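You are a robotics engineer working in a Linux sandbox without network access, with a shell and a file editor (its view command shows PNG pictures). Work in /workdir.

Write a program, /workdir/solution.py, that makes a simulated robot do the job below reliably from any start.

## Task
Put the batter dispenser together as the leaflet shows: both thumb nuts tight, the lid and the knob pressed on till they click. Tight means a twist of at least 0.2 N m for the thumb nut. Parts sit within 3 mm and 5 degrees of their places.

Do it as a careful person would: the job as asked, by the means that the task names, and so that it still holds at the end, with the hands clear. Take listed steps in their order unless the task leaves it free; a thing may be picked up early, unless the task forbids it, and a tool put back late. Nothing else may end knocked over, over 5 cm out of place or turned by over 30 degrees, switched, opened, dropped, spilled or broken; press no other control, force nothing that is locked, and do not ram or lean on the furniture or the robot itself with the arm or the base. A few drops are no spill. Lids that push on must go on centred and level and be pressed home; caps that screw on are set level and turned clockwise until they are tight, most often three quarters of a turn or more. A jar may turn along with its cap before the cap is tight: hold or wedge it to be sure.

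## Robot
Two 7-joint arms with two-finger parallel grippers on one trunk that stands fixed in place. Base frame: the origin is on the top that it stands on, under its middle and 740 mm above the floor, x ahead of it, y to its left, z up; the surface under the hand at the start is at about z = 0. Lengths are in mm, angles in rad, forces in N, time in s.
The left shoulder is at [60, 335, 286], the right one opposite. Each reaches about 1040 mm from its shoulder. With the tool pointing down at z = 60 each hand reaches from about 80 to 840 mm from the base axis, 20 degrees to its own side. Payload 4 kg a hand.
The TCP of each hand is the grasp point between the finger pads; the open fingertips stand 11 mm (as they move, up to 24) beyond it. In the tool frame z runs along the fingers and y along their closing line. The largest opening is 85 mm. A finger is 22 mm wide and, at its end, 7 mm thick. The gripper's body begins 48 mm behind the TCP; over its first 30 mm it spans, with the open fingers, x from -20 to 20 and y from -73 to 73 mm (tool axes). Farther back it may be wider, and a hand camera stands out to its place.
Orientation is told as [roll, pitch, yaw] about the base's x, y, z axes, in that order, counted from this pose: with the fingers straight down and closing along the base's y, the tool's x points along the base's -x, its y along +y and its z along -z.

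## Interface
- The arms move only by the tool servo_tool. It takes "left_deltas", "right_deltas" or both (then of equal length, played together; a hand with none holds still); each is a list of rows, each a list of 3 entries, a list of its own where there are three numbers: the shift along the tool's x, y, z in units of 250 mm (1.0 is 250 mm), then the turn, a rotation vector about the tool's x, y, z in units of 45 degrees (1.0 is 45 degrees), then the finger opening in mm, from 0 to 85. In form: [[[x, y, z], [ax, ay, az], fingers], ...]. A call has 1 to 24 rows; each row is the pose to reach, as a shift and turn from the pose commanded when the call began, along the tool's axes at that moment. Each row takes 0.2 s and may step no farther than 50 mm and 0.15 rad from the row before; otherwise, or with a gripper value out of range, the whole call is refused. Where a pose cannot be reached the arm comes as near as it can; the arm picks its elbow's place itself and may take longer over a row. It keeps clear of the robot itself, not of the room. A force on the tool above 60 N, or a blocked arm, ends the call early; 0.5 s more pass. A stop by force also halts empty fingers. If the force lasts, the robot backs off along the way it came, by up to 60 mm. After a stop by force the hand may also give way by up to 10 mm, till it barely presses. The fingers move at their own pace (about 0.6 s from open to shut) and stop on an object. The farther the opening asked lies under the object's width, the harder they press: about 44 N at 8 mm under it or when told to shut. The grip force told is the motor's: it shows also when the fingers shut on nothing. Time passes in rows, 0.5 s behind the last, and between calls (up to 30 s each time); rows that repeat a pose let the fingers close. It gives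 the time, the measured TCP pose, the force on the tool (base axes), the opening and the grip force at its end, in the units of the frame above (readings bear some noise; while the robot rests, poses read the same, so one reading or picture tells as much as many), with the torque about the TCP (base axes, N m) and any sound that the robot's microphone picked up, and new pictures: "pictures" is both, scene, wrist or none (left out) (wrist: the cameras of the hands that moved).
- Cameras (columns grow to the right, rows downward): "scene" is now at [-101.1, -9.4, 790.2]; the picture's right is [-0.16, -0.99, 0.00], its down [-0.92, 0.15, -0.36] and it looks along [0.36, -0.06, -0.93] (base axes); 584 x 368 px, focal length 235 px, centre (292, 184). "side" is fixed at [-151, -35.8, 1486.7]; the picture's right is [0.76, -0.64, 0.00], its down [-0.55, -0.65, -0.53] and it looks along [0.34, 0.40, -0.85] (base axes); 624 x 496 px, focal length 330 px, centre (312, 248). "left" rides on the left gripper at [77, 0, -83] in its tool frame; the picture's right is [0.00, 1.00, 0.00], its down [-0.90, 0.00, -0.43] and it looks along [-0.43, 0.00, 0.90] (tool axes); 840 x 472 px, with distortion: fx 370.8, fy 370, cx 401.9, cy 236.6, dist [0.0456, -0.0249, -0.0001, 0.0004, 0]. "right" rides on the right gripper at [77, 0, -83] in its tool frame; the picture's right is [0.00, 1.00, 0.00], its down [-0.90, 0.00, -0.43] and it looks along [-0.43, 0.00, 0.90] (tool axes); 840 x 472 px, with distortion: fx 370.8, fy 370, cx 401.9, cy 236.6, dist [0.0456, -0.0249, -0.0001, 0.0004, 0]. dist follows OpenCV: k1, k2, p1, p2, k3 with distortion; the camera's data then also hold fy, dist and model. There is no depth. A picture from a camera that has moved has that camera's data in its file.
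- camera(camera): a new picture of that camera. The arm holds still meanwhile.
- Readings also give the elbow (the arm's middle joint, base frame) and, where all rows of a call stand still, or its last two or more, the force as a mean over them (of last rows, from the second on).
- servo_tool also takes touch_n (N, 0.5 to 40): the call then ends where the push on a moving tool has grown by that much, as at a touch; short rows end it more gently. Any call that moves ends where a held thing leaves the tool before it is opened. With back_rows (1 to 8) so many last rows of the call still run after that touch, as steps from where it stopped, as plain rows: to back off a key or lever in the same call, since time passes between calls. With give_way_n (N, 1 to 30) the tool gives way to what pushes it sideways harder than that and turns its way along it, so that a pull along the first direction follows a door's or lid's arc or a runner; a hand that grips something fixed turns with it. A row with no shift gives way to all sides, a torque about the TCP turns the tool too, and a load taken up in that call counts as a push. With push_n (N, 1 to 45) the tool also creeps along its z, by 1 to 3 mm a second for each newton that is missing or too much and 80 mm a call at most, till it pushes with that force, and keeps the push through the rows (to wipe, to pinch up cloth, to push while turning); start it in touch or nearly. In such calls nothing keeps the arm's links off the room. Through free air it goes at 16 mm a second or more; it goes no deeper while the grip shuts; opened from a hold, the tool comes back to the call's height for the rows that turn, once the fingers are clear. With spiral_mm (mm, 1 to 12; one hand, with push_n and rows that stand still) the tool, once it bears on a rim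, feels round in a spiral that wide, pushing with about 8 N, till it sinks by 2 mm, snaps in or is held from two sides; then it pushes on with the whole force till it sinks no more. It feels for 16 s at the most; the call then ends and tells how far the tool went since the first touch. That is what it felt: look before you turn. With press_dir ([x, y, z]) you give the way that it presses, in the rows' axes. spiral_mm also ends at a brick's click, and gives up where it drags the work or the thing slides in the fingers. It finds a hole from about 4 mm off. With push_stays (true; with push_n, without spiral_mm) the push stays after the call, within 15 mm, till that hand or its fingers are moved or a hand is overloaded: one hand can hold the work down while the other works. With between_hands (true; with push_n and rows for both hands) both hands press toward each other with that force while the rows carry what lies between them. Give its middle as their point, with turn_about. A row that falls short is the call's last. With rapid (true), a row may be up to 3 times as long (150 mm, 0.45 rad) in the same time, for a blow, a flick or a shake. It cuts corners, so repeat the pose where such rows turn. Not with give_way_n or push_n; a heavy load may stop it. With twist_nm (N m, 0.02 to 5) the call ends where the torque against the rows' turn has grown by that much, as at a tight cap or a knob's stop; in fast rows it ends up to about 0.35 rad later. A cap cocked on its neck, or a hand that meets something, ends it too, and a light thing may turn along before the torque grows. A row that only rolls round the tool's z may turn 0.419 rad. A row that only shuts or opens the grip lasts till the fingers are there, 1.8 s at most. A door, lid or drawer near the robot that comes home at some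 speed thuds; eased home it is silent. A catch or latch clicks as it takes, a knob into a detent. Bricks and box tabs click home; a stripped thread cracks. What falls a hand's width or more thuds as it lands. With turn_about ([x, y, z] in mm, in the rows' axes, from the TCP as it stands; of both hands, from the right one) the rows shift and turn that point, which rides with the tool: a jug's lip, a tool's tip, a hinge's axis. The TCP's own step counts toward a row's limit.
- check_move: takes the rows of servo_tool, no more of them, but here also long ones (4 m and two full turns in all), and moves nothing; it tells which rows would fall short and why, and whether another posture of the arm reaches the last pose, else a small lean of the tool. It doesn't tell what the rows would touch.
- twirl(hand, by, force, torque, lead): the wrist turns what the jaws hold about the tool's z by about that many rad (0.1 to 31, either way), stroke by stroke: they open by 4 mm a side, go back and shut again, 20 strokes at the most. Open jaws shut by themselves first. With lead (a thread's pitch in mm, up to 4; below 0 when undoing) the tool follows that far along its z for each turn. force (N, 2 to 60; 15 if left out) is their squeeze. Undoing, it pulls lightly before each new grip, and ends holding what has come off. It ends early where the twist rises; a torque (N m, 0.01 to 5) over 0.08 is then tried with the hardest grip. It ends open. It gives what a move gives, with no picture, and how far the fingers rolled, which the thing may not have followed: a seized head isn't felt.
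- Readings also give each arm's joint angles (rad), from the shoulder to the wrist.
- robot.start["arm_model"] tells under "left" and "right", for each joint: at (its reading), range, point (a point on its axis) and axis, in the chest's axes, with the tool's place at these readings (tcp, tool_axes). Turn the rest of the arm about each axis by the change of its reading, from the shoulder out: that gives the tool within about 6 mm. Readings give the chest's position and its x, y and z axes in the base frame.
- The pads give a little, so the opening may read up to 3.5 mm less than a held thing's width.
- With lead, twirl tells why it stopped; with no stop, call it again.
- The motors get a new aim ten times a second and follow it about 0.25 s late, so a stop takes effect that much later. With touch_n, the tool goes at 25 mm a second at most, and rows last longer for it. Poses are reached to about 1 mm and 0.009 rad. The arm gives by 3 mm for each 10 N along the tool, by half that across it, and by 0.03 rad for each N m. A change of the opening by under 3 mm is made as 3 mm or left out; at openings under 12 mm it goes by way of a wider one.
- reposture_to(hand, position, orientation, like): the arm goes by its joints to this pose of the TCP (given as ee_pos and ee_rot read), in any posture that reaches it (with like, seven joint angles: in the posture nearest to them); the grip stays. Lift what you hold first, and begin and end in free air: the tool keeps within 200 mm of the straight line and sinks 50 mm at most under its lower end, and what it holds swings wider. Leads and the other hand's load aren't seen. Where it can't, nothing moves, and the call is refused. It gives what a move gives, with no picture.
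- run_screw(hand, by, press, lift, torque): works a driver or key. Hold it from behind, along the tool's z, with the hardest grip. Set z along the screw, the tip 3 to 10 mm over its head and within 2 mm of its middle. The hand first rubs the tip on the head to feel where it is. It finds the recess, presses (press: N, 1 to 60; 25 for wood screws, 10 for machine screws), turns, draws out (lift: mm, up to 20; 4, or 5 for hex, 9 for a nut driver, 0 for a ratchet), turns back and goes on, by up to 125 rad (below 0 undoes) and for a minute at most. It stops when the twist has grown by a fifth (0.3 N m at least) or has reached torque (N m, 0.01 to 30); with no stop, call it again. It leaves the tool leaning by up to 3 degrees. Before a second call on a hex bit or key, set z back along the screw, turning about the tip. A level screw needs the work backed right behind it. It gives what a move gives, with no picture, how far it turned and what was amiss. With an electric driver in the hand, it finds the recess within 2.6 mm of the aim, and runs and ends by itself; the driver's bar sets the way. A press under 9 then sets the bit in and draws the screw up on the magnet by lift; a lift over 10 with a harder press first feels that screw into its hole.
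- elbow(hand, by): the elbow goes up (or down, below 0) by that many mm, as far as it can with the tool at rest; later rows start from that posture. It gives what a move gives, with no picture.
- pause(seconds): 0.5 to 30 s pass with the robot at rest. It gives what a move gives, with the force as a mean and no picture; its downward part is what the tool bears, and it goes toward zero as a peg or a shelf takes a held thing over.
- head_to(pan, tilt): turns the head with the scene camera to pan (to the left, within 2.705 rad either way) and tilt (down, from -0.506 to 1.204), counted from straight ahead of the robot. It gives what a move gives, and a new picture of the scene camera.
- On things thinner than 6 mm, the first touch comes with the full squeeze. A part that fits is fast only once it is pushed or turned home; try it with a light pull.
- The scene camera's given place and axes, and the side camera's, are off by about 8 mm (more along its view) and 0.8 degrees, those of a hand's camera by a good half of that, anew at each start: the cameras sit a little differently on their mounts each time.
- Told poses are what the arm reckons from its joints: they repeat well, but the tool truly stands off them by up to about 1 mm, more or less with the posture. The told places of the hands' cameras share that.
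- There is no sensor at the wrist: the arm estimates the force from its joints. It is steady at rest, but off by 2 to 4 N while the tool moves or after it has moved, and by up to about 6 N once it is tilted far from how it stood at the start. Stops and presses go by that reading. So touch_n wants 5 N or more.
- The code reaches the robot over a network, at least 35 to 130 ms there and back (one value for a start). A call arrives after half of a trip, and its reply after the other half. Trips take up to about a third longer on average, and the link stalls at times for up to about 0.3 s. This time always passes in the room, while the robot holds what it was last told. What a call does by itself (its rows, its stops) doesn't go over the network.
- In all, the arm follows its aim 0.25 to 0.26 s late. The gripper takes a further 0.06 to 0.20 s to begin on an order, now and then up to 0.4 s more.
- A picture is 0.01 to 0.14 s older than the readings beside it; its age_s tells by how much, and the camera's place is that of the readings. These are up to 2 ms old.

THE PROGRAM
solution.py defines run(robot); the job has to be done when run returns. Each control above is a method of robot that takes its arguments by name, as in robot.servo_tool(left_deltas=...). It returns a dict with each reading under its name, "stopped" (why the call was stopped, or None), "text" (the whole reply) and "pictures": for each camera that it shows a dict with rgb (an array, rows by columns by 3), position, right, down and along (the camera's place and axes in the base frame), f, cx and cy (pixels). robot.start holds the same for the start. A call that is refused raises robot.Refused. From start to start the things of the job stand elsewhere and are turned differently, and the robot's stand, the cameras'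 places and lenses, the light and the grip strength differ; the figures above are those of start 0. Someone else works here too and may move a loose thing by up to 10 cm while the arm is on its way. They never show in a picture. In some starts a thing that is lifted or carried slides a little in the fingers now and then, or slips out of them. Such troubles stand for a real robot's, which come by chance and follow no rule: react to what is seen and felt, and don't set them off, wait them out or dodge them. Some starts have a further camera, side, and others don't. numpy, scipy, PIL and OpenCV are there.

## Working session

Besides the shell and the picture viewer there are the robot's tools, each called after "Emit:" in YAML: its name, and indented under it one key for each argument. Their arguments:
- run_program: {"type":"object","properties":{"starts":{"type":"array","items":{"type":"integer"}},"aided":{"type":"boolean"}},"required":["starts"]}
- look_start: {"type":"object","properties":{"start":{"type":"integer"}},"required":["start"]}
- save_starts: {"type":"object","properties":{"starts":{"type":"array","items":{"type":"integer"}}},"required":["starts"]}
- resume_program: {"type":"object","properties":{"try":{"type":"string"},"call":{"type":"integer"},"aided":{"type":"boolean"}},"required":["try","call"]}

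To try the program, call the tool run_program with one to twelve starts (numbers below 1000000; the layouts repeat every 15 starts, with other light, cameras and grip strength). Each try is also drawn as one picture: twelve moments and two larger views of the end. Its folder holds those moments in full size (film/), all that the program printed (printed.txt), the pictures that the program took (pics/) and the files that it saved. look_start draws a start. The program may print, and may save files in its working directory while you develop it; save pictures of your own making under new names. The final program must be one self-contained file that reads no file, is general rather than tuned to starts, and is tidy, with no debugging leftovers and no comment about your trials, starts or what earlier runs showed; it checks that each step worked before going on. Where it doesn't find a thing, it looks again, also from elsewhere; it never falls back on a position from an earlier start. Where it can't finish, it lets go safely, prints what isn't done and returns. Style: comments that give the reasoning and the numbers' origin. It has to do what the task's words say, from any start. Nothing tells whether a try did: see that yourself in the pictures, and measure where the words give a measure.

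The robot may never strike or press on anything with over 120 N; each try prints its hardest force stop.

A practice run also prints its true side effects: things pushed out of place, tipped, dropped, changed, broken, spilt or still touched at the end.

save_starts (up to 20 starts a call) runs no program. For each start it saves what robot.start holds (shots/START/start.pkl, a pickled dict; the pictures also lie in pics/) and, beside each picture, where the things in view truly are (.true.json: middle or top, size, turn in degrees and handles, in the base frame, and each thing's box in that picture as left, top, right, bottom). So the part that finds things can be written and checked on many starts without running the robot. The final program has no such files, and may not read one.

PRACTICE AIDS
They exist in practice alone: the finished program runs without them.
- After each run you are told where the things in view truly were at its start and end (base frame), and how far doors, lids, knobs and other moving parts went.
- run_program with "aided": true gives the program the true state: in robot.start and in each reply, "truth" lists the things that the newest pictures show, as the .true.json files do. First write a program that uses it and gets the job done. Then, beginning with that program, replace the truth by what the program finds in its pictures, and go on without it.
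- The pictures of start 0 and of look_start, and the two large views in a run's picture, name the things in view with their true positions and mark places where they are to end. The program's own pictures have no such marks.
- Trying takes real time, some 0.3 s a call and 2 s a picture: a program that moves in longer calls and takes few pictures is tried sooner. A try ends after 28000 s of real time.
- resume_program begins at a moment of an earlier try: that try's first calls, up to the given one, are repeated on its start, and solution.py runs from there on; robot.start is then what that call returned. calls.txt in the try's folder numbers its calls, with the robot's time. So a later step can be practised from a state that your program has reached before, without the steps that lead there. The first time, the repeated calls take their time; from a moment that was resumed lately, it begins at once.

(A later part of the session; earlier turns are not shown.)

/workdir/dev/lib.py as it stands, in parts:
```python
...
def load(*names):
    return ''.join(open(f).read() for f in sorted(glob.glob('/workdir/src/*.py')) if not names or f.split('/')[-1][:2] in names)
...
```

```bash
cd /workdir; cat dev/lib.py | head -60; ls runs/058_start160/pics | grep png | awk -F_ '$1>=370 && $1<=600' | tr '\n' ' '; cat runs/058_start160/pics/457_right.json
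```

```text
import pickle,glob,sys,time,types
def load(*names):
    return ''.join(open(f).read() for f in sorted(glob.glob('/workdir/src/*.py')) if not names or f.split('/')[-1][:2] in names)
exec(load())
np.set_printoptions(suppress=True,precision=2,linewidth=200)
NAMES={'dispenser stand':'stand','drip tray':'tray','drip grid':'grid','bridge plate':'bridge','nozzle':'nozzle','seal ring':'ring','hopper':'hopper','strainer':'strainer','valve rod':'rod','spring':'spring','thumb nut':'nut','hopper lid':'lid','lift knob':'knob','leaflet':'leaflet','drying block':'block','wooden rest':'rest'}
class FakeRobot:
    Refused=Exception
    def __init__(s,start): s.start=start
def fake_arm(read,side,mount):
    read=dict(read); read.setdefault('text',''); read.setdefault('stopped',None)
    a=Arm(FakeRobot(read),side); a.mount=mount; return a
def entry_view(e,mounts):
    p=dict(e['pic'])
    if 'png' in p: p['rgb']=cv2.imdecode(p['png'],1)
    v=View(p,fake_arm(e['read'],e['cam'],mounts[e['cam']]) if e['cam'] in('left','right') else None); v.entry=e; v.rgb=p['rgb']; return v
def newmounts(): return {'left':np.zeros(6),'right':np.zeros(6)}
def log(run): return pickle.load(open(glob.glob(f'/workdir/runs/{run}*/log.pkl')[0],'rb'))
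def true_things(truth):
    out=[]
    for t in truth or []:
        if t['name'] in NAMES and t['tilt']<3:
            out.append(Thing(NAMES[t['name']],at(t['centre'][0],t['centre'][1],t['foot_top_z'][0],np.radians(t['yaw']))))
    return out
def shot_views(n):
    import json
    s=pickle.load(open(f'/workdir/shots/{n}/start.pkl','rb')); out=[]
    for cam in('left','right','scene'):
        d=json.load(open(f'/workdir/shots/{n}/pics/000_{cam}.true.json')); d=d if isinstance(d,list) else d['things']
        out.append(entry_view(dict(pic=s['pictures'][cam],cam=cam,read=s,truth=d),newmounts()))
    return out
def draw(v,things,sc=2,c=None,half=None,mask=True,hidden=()):
    im=np.clip((v.tone**2-8)[...,::-1]*1.25,0,255).astype(np.uint8)
    if mask:
        cs,_=cv2.findContours((v.free>0.5).astype(np.uint8),cv2.RETR_LIST,cv2.CHAIN_APPROX_NONE); cv2.drawContours(im,cs,-1,(255,0,255),1)
    im=cv2.resize(im,None,fx=sc,fy=sc,interpolation=cv2.INTER_CUBIC)
    for t in things:
        P,T=t.shape.edges(t.pose.inner(v.camera.p),max(1.5,np.linalg.norm(t.middle-v.camera.p)/80)); P=t.pose.outer(P); P=P[v.shows(P,list(things)+list(hidden))]
        for u in v.project(P): cv2.circle(im,tuple(np.round((u+.5)*sc-.5).astype(int)),1,(0,255,255),-1)
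    if c is not None:
        u=v.project(np.array(c,float))*sc; im=cv2.getRectSubPix(im,(2*half,2*half),(float(u[0]),float(u[1])))
    return im
def sheet(ims,cols,f='/workdir/pics/m.png'):
    h=max(i.shape[0] for i in ims); w=max(i.shape[1] for i in ims)
    ims=[cv2.copyMakeBorder(i,0,h-i.shape[0],0,w-i.shape[1],0) for i in ims]
    while len(ims)%cols: ims.append(ims[0]*0)
    cv2.imwrite(f,np.vstack([np.hstack(ims[r:r+cols]) for r in range(0,len(ims),cols)]))
def refine(views,poses,make,x0,others=lambda v:[],reaches=(3,3,2,2,2,2),prior=0.3):
    x=np.array(x0,float)
    for w in reaches:
        A=np.eye(len(x))*prior; b=prior*(np.array(x0)-x)
        for v,po in zip(views,poses):
            t=Thing('x',po,make(x)); e=Edges(v,t,others(v))
            if e.share<0.2: continue
            eye=po.inner(v.camera.p); sp=max(4*e.pixel,t.shape.radius/40); P=t.shape.edges(eye,sp)[0]
            idx=np.array([np.abs(P-q).sum(1).argmin() for q in e.points]); miss,wt=e.peaks(w); J=[]
            for k in range(len(x)):
                for eps in(1e-4,-1e-4):
                    y=x.copy(); y[k]+=eps; Q=make(y).edges(eye,sp)[0]
                    if len(Q)==len(P): break
371_right.png 372_right.png 386_right.png 387_right.png 391_right.png 400_right.png 401_right.png 405_right.png 406_right.png 407_right.png 418_right.png 421_right.png 424_right.png 425_right.png 430_right.png 431_right.png 432_right.png 444_right.png 445_right.png 448_right.png 457_right.png 464_right.png 471_right.png 478_right.png 485_right.png 492_right.png 499_right.png 506_right.png 513_right.png 521_right.png 528_right.png 535_right.png 545_right.png 553_right.png 556_right.png 560_right.png 561_right.png 563_right.png 564_right.png 565_right.png 578_right.png 582_right.png 587_right.png 595_right.png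 {"position": [391.1, -293.9, 390.8], "right": [0.9731, 0.2306, -0.0002], "down": [0.1626, -0.6866, -0.7086], "along": [-0.1636, 0.6895, -0.7056], "f": 370.8, "cx": 401.9, "cy": 236.6, "fy": 370.0, "dist": [0.0456, -0.0249, -0.0001, 0.0004, 0], "model": "radial", "age_s": 0.105}
```

```bash
cd /workdir; cat > /tmp/s.py <<'E'
import cv2,sys,numpy as np
d=sys.argv[1]; cols=int(sys.argv[2]); sc=float(sys.argv[3]); ims=[]
import glob
for n in sys.argv[4:]:
    f=glob.glob(f'{d}/pics/{int(n):03d}_*.png')[0]
    im=cv2.resize(cv2.imread(f),None,fx=sc,fy=sc,interpolation=cv2.INTER_AREA); cv2.putText(im,n,(5,20),0,0.7,(0,255,255),2); ims.append(im)
while len(ims)%cols: ims.append(ims[0]*0)
cv2.imwrite('/workdir/pics/m.png',np.vstack([np.hstack(ims[r:r+cols]) for r in range(0,len(ims),cols)]))
E
python /tmp/s.py runs/058_start160 3 0.7 386 387 391 400 401 405 406 407 418 421 424 425 430 431 432
```

```text
(no output)
```

View /workdir/pics/m.png

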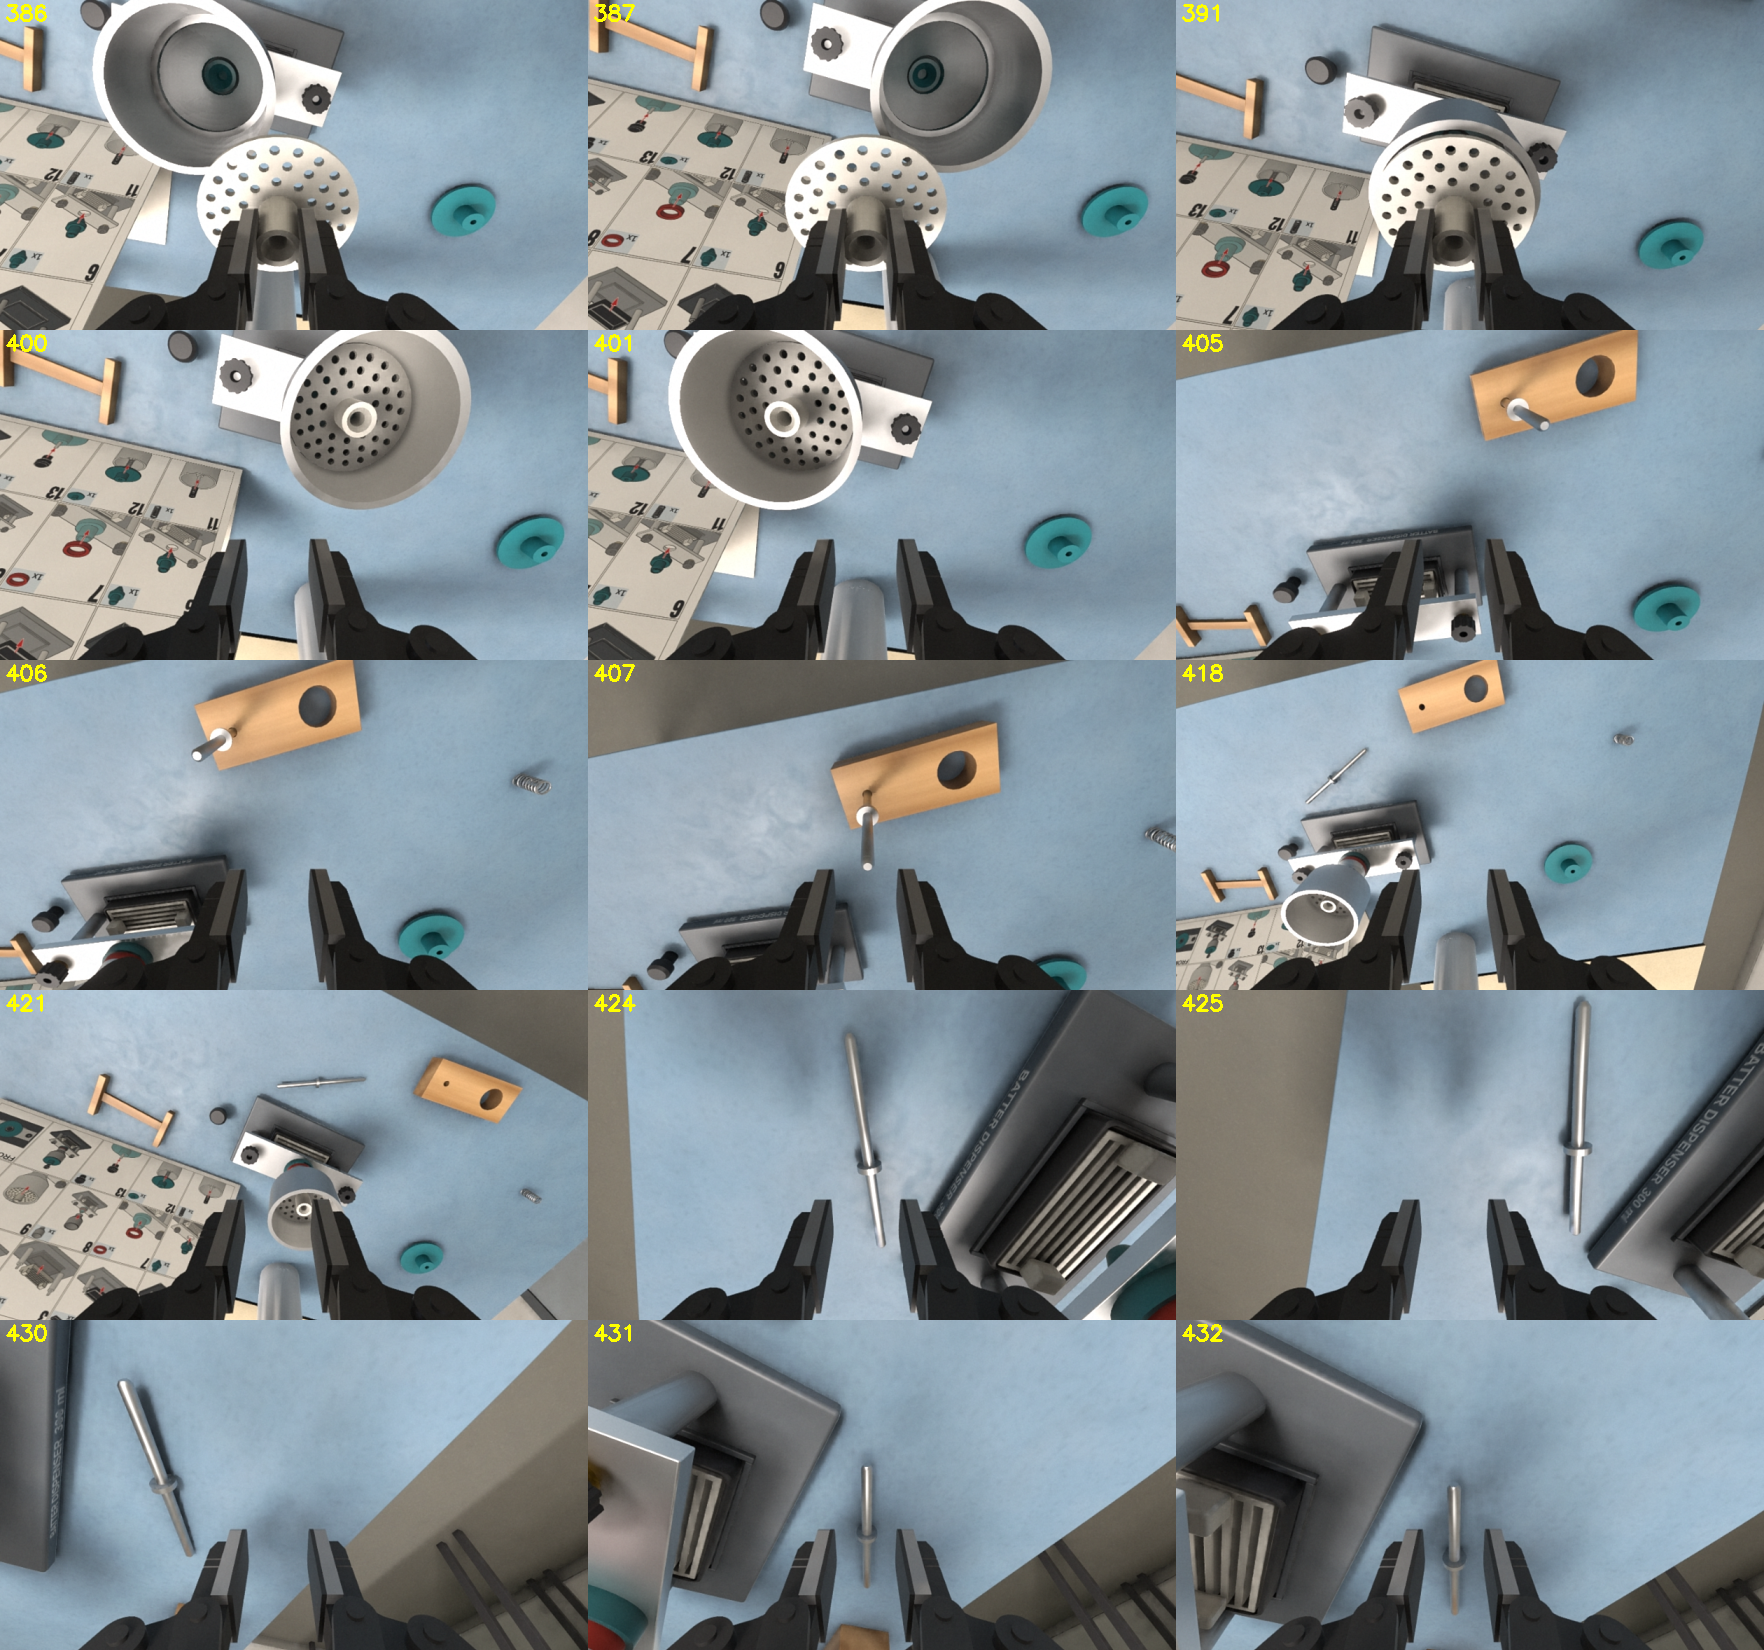

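```bash
cd /workdir; python /tmp/s.py runs/058_start160 3 0.7 444 445 448 457 464 485 535 545 553 556 560 561 563 564 565; cat src/15_shapes.py; sed -n 1,110p src/45_plan.py
```

```text
# All sizes are in mm, measured by fitting edges in close pictures and by closing the fingers
# on the parts. Each shape stands as it sits in the dispenser, with z = 0 at its bottom.
STUD_X = 82.0
SHAPES = {
    "stand": Shape(
        Box(208.6, 128, 0, 15.7), Box(118, 65, 15.7, 18.5, wall=2),
        *[Round(radius, z0, z1, place=at(x)) for x in (-STUD_X, STUD_X)
          for radius, z0, z1 in ((8.8, 15.7, 78), (3.2, 78, 94.6))]),
    "tray": Shape(Box(109, 57, 0, 18, wall=2.1), Box(106, 54, 0.5, 4)),
    "grid": Shape(Box(100, 48, 0, 14),
                  *[Box(13.5, 18.5, 14, 28, place=at(x)) for x in (-43, 43)]),
    "bridge": Shape(Box(200, 54, 0, 8),
                    holes=[(16, at(z=8)), (4.2, at(-STUD_X, z=8)), (4.2, at(STUD_X, z=8))]),
    "nut": Shape(Round(12.15, 5.5, 18, bore=4.2), Round(8.1, 0, 5.5, bore=4.2)),
    "nozzle": Shape(Round((6, 15), 0, 18), Round(15, 18, 26), Round(24, 26, 36),
                    Round(14, 36, 54), Round((14, 12.3), 54, 60), holes=[(9.4, at(z=60))]),
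    "ring": Shape(Round(21, 0, 8, bore=14.4)),
    "hopper": Shape(Round((43, 44.1), 45.6, 100, bore=39.3),
                    Round((20, 39.3), 18, 50, bore=(14.8, 35)),
                    Round((21, 43), 18, 45.6, bore=(19, 39)), Round(21, 0, 18, bore=14.8)),
    "strainer": Shape(Round(38.75, 0, 4), Round(9.6, 4, 28), holes=[(6.5, at(z=28))]),
    "rod": Shape(Round(3.5, 0, 140), Round((3.5, 2.2), 140, 144), Round(8, 78, 81.3)),
    "spring": Shape(Round(6.5, 0.3, 31.7)),
    "lid": Shape(Round(38.7, 0, 7.2), Round(45.55, 7.2, 11), Round(15, 11, 33),
                 holes=[(3.95, at(z=33))]),
    "knob": Shape(Round(8.75, 0, 16), Round(13.85, 16, 25), Round((13.85, 11), 25, 28)),
    "block": Shape(Box(140, 60, 0, 30), holes=[(19, at(-35, z=30))]),
    "rest": Shape(Box(120, 14, 0, 14), *[Box(14, 72, 0, 14, place=at(x)) for x in (-50, 50)]),
    "leaflet": Shape(Box(420, 4, 0, 305, place=toward((0, -94, 0), (0, 58, 264))),
                     Box(420, 193, 0, 3)),
}
OBLONG = ("stand", "tray", "grid", "bridge", "block", "rest", "leaflet")  # the rest are round

# The robot's own parts that stand on the table: the head's mast and both arms' columns.
TRUNK = Shape(
    Round(50, 0, 85), Box(175, 70, 85, 120, place=at(-15)),
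    Round(18, 0, 700, place=toward((0, 0, 100), (-110, 0, 790))),
    *[Round(50, 0, 335, place=at(60, y)) for y in (-330, 330)])


def finger_reach(gap):
    """How far the fingertips stand beyond the TCP: 11 mm open, 24 mm shut, on a 57 mm link."""
    return min(24.0, np.sqrt(57.05 ** 2 - (gap / 2 - 5) ** 2) - 32)


@lru_cache(maxsize=None)
def finger_shape(gap):
    """Both fingers with their links, in the tool's frame."""
    tip, solids = finger_reach(gap), []

    def link(side, width, thick, *ends):
        start, end = np.array([(0, side * y, z) for y, z in ends])
        return Box(width, thick, 0, np.linalg.norm(end - start), place=toward(start, end))

    for side in (-1, 1):
        pad, knuckle = gap / 2, (gap / 2 + 24, tip - 52)
        solids += [link(side, 22, 7, (pad + 3.5, tip - 37.5), (pad + 3.5, tip)),
                   link(side, 22, 14, (pad + 7, tip - 50), (pad + 7, tip - 19)),
                   link(side, 27, 15, (knuckle[0] + 4, tip - 56), (pad + 8, tip - 33)),
                   link(side, 39, 12, (13, -77), (pad + 9, tip - 42)),
                   link(side, 27, 16, (56 + gap / 12, -66 - gap / 4), knuckle)]
    return Shape(*solids)


# The rest of the hand up to the wrist, in the tool's frame: palm, flange, camera and fittings.
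HAND_BODY = Shape(
    Box(60, 90, -100, -62), Round(47, -340, -95), Box(55, 46, -120, -70, place=at(82)),
    Box(40, 46, -135, -85, place=at(-55)), Box(45, 95, -185, -140, place=at(62)))


# ---------------------------------------------------------------- planning

LEANS = (0.0, 0.09, 0.2, 0.35, 0.55, 0.8, 1.03, 1.3, 1.57, 1.85, 2.1, 2.35, 2.6)
LYING = 0.5  # rad: a part that is tilted farther counts as fallen over


class Grip(NamedTuple):
    """How a part is taken. The fingers close along the y axis of one of the places."""
    tips: float  # height of the fingertips over the part's bottom
    width: float  # between the pads
    opening: float  # on the way in
    ask: float = 0.0  # opening asked for to hold it; only soft parts get less than a full squeeze
    places: tuple = (Pose(),)
    leans: tuple = LEANS  # rad between the tool and the place's z axis


GRIPS = {
    "tray": Grip(6, 57, 72, places=(Pose(), at(-25), at(25))),
    "grid": Grip(15.5, 18.8, 33, places=(at(43), at(-43))),
    "bridge": Grip(-4, 54, 70, places=(Pose(), at(z=5))),
    "nut": Grip(5, 25.5, 40),
    "nozzle": Grip(41, 28, 44),
    # The ring is taken by its wall, so that it stays round, and with just a corner of the
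    # finger, 4.5 mm deep: the rubber would cling to the finger's whole width.
    "ring": Grip(0, 6.6, 20, leans=(0.0,),
                 places=tuple(Pose((-7.9 * side, y, 9.3), about_y(0.55 * side))
                              for side in (1, -1) for y in (17.5, -17.5))),
    "hopper": Grip(80, 5.3, 24, places=(at(y=41.6), at(y=-41.6))),
    "strainer": Grip(13, 18.7, 34),
    "rod": Grip(112, 7.3, 28, places=(Pose(), at(z=-70), at(z=-100))),
    "spring": Grip(14, 14.7, 30, ask=11),
    "lid": Grip(14, 29.7, 46),
    "knob": Grip(12, 27.3, 42),
}
RELEASE = 9.0  # mm by which the fingers open to let go
FAR = 40.0  # clearances beyond this are all alike
TABLE = Thing("table", Pose(), Shape(Box(3000, 3000, -50, 0)))


class Plan(NamedTuple):
    """Who takes a part and how: the tool's pose in the part's frame, once that frame is turned
    about its own axis by spin, and the opening on the way in."""
    arm: Arm
    hold: Pose
    spin: float
    opening: float
    sweep: float  # rad by which the joints turn in all between taking and putting


@lru_cache(maxsize=None)
def holds_on(name, lean, *tilts):
    """The tool's poses on a part at this lean to either side, each with what speaks against it.

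    tilts are those of the part where it is taken and put. If it is upright in both places, the
    fingertips reach 8 mm past its axis and down to the grip's height.
    """
    grip, holds = GRIPS[name], []
    for rank, place in enumerate(grip.places):
        for sign in (1, -1) if lean else (1,):
            # With the hand leaning over its camera, that sees less of what lies below.
            axes, cost = tool_axes(0, sign * lean), 0.5 * rank + 4 * lean * (sign < 0)
            if max(tilts) > LYING:
                holds += [(hold, cost + 8 * ramp(cover, 16, 5))
                          for cover, hold in wary_holds(name, place, axes, tilts)]
            elif lean < 1.1:
                contact = UP * (grip.tips + 11 * np.sin(lean) + 8 * np.cos(lean))
                back = finger_reach(grip.width) - 8
                holds.append((place * Pose(contact - back * axes[:, 2], axes), cost))
    return holds


def wary_holds(name, place, axes, tilts):
    """Holds for a fallen part, each with the length (mm) over which the pads bear on it.

    The fingers keep off its wider sections and, at each of the tilts, off the ground. One hold
    bears most, and a second one does so while it keeps over the grip's height.
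    """
    grip, shape = GRIPS[name], SHAPES[name]
    reach, fingers = finger_reach(grip.width), finger_shape(round(grip.width + 3)).skin(4)
    line = place.outer(grid_of([0.0], [grip.width / 2 - 0.8], np.arange(150.0)))
    line = line[shape.distance(line) < 0.7]
    ups = [np.array([-np.sign(axes[0, 2]) * np.sin(tilt), 0, np.cos(tilt)]) for tilt in tilts]
    options, holds = [], []
    for tip in grid_of(np.arange(-14.0, 15, 1.5), [0], grip.tips + np.arange(-14, 30)):
        hold = place * Pose(tip - reach * axes[:, 2], axes)
        corners = hold.outer([(-11, 0, reach), (11, 0, reach)])
        across, _, along = hold.inner(line).T
        # The outer 3 mm of a pad count only in part.
        cover = ramp(np.minimum(11 - np.abs(across), 15 - np.abs(along - reach + 15)), 0, 3).sum()
        if cover > 5 and all((corners @ up).min() > (shape.corners @ up).min() + 1.5 for up in ups):
            options.append((cover, hold, corners[:, 2].min() - grip.tips))
    options.sort(key=lambda option: 0.1 * abs(option[2]) - option[0])
    for cover, hold, over in options:
        if (over >= 0 or not holds) and shape.distance(hold.outer(fingers)).min() > -0.5:
            holds.append((cover, hold))
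            if over >= 0:
                break
    return holds


def way_off(pose, tool):
    """How the hand gets off a part, per mm of height: straight up, or along the fingers if the
    part has fallen over."""
    return tool.R[:, 2] / tool.R[2, 2] if pose.tilt > LYING else UP


def limb(start, end, radius):
    return Round(radius, -radius, np.linalg.norm(end - start) + radius, place=toward(start, end))
```

View /workdir/pics/m.png

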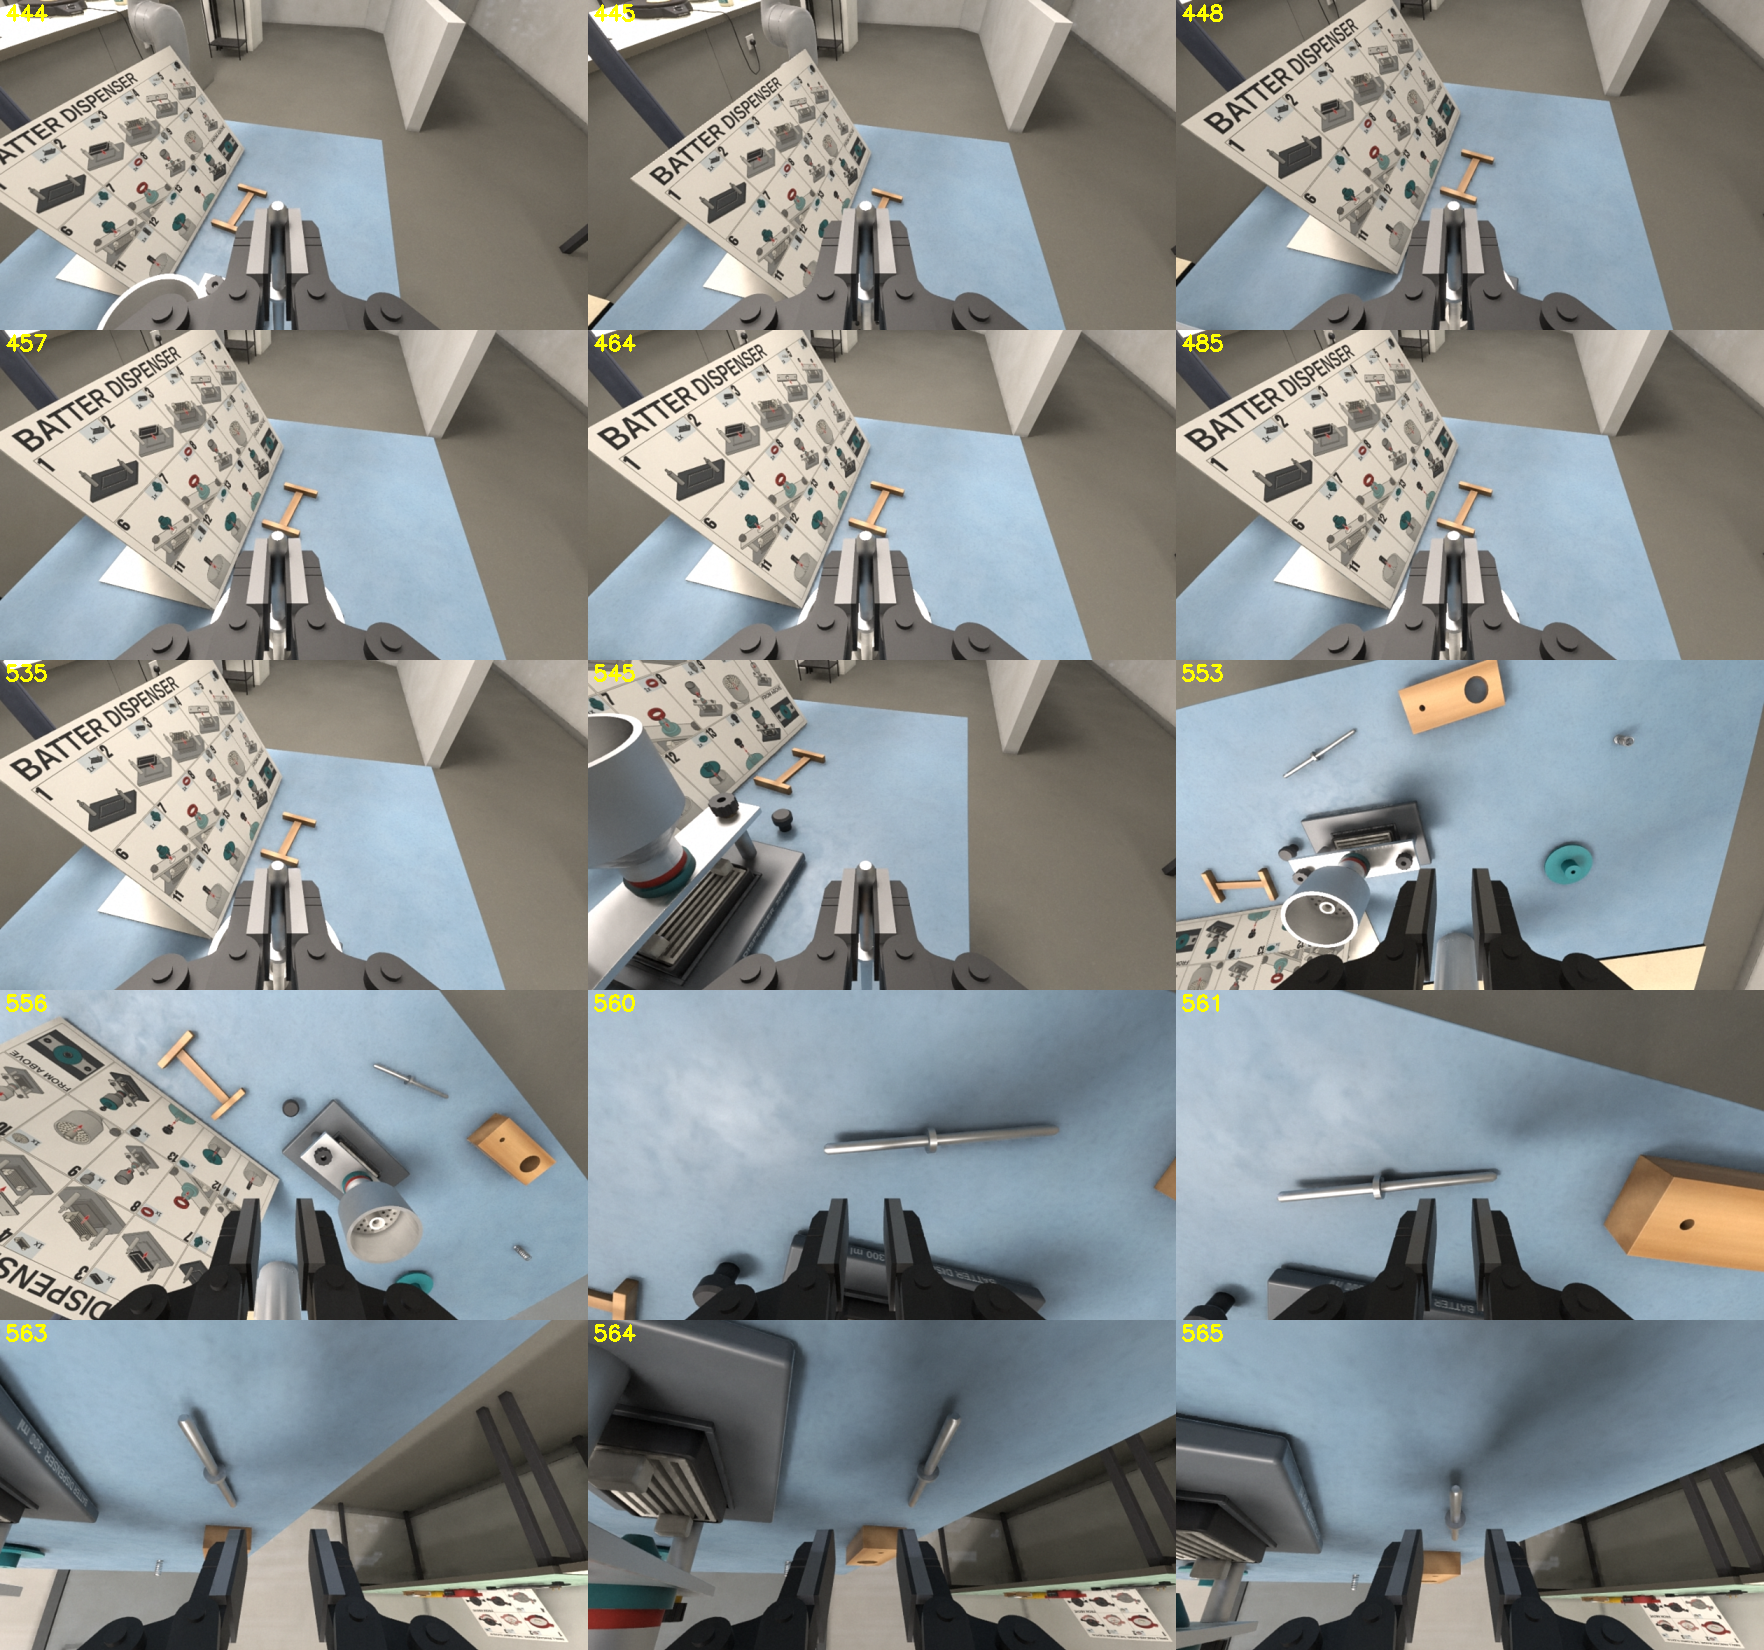

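```bash
cd /workdir; ls runs/058_start160/pics | grep png | awk -F_ '$1>=560 && $1<=660' | tr '\n' ' '; python - <<'E'
import json,glob,numpy as np
for n in [432,444,445,448,457,464,471,478,485,492,499,506,513,521,528,535,545,565,578,582,587,595]:
    f=glob.glob(f'/workdir/runs/058_start160/pics/{n:03d}_*.json')[0]; d=json.load(open(f))
    R=np.array([d['right'],d['down'],d['along']]).T
    Rt=np.array([[0,1,0],[-0.9,0,-0.43],[-0.43,0,0.9]]).T; Rt/=np.linalg.norm(Rt,axis=0)
    T=R@Rt.T; p=np.array(d['position'])-T@[77,0,-83]
    print(n,p.round(1),T[:,2].round(3),np.arccos(-T[2,2]).round(3))
E
python /tmp/s.py runs/058_start160 3 0.7 $(ls runs/058_start160/pics | grep png | awk -F_ '$1>=570 && $1<=650 {print $1}' | head -15)
```

```text
560_right.png 561_right.png 563_right.png 564_right.png 565_right.png 578_right.png 582_right.png 587_right.png 595_right.png 603_right.png 612_right.png 613_right.png 618_right.png 619_right.png 627_left.png 629_left.png 634_left.png 635_left.png 644_right.png 645_right.png 648_right.png 649_right.png 652_right.png 653_right.png 432 [ 473.5 -160.3   61.6] [ 0.085 -0.182 -0.98 ] 0.202
444 [ 484.6 -235.2  357.8] [-0.216  0.939 -0.267] 1.301
445 [ 377.6 -244.5  358.3] [-0.219  0.939 -0.266] 1.302
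448 [ 378.1 -243.4  312.9] [-0.214  0.901 -0.376] 1.185
457 [ 378.9 -242.5  290.7] [-0.218  0.918 -0.331] 1.233
464 [ 379.  -243.5  290.5] [-0.211  0.918 -0.335] 1.229
471 [ 379.3 -242.1  290.4] [-0.212  0.918 -0.336] 1.228
478 [ 379.8 -242.9  290.3] [-0.21   0.918 -0.335] 1.229
485 [ 379.  -242.2  290.6] [-0.211  0.918 -0.337] 1.227
492 [ 380.  -242.3  290.8] [-0.21  0.92 -0.33] 1.235
499 [ 378.6 -242.8  290.4] [-0.208  0.92  -0.333] 1.231
506 [ 380.2 -244.   289.5] [-0.214  0.918 -0.332] 1.232
513 [ 380.4 -241.5  290.4] [-0.211  0.92  -0.331] 1.234
521 [ 381.  -242.4  290.5] [-0.211  0.919 -0.334] 1.231
528 [ 378.8 -242.9  290.1] [-0.212  0.921 -0.328] 1.236
535 [ 380.9 -244.2  289.6] [-0.213  0.92  -0.329] 1.236
545 [ 565.1 -271.3  180.1] [-0.245  0.913 -0.327] 1.238
565 [ 512.6 -115.    61.6] [ 0.202 -0.601 -0.773] 0.687
578 [ 377.4 -106.2  368.8] [ 0.611 -0.381 -0.694] 0.803
582 [ 267.1 -284.8  368.8] [ 0.611 -0.38  -0.694] 0.803
587 [ 365.5 -222.4  340.3] [ 0.575 -0.357 -0.736] 0.744
595 [ 370.7 -224.5  297.9] [ 0.405 -0.274 -0.872] 0.511
```

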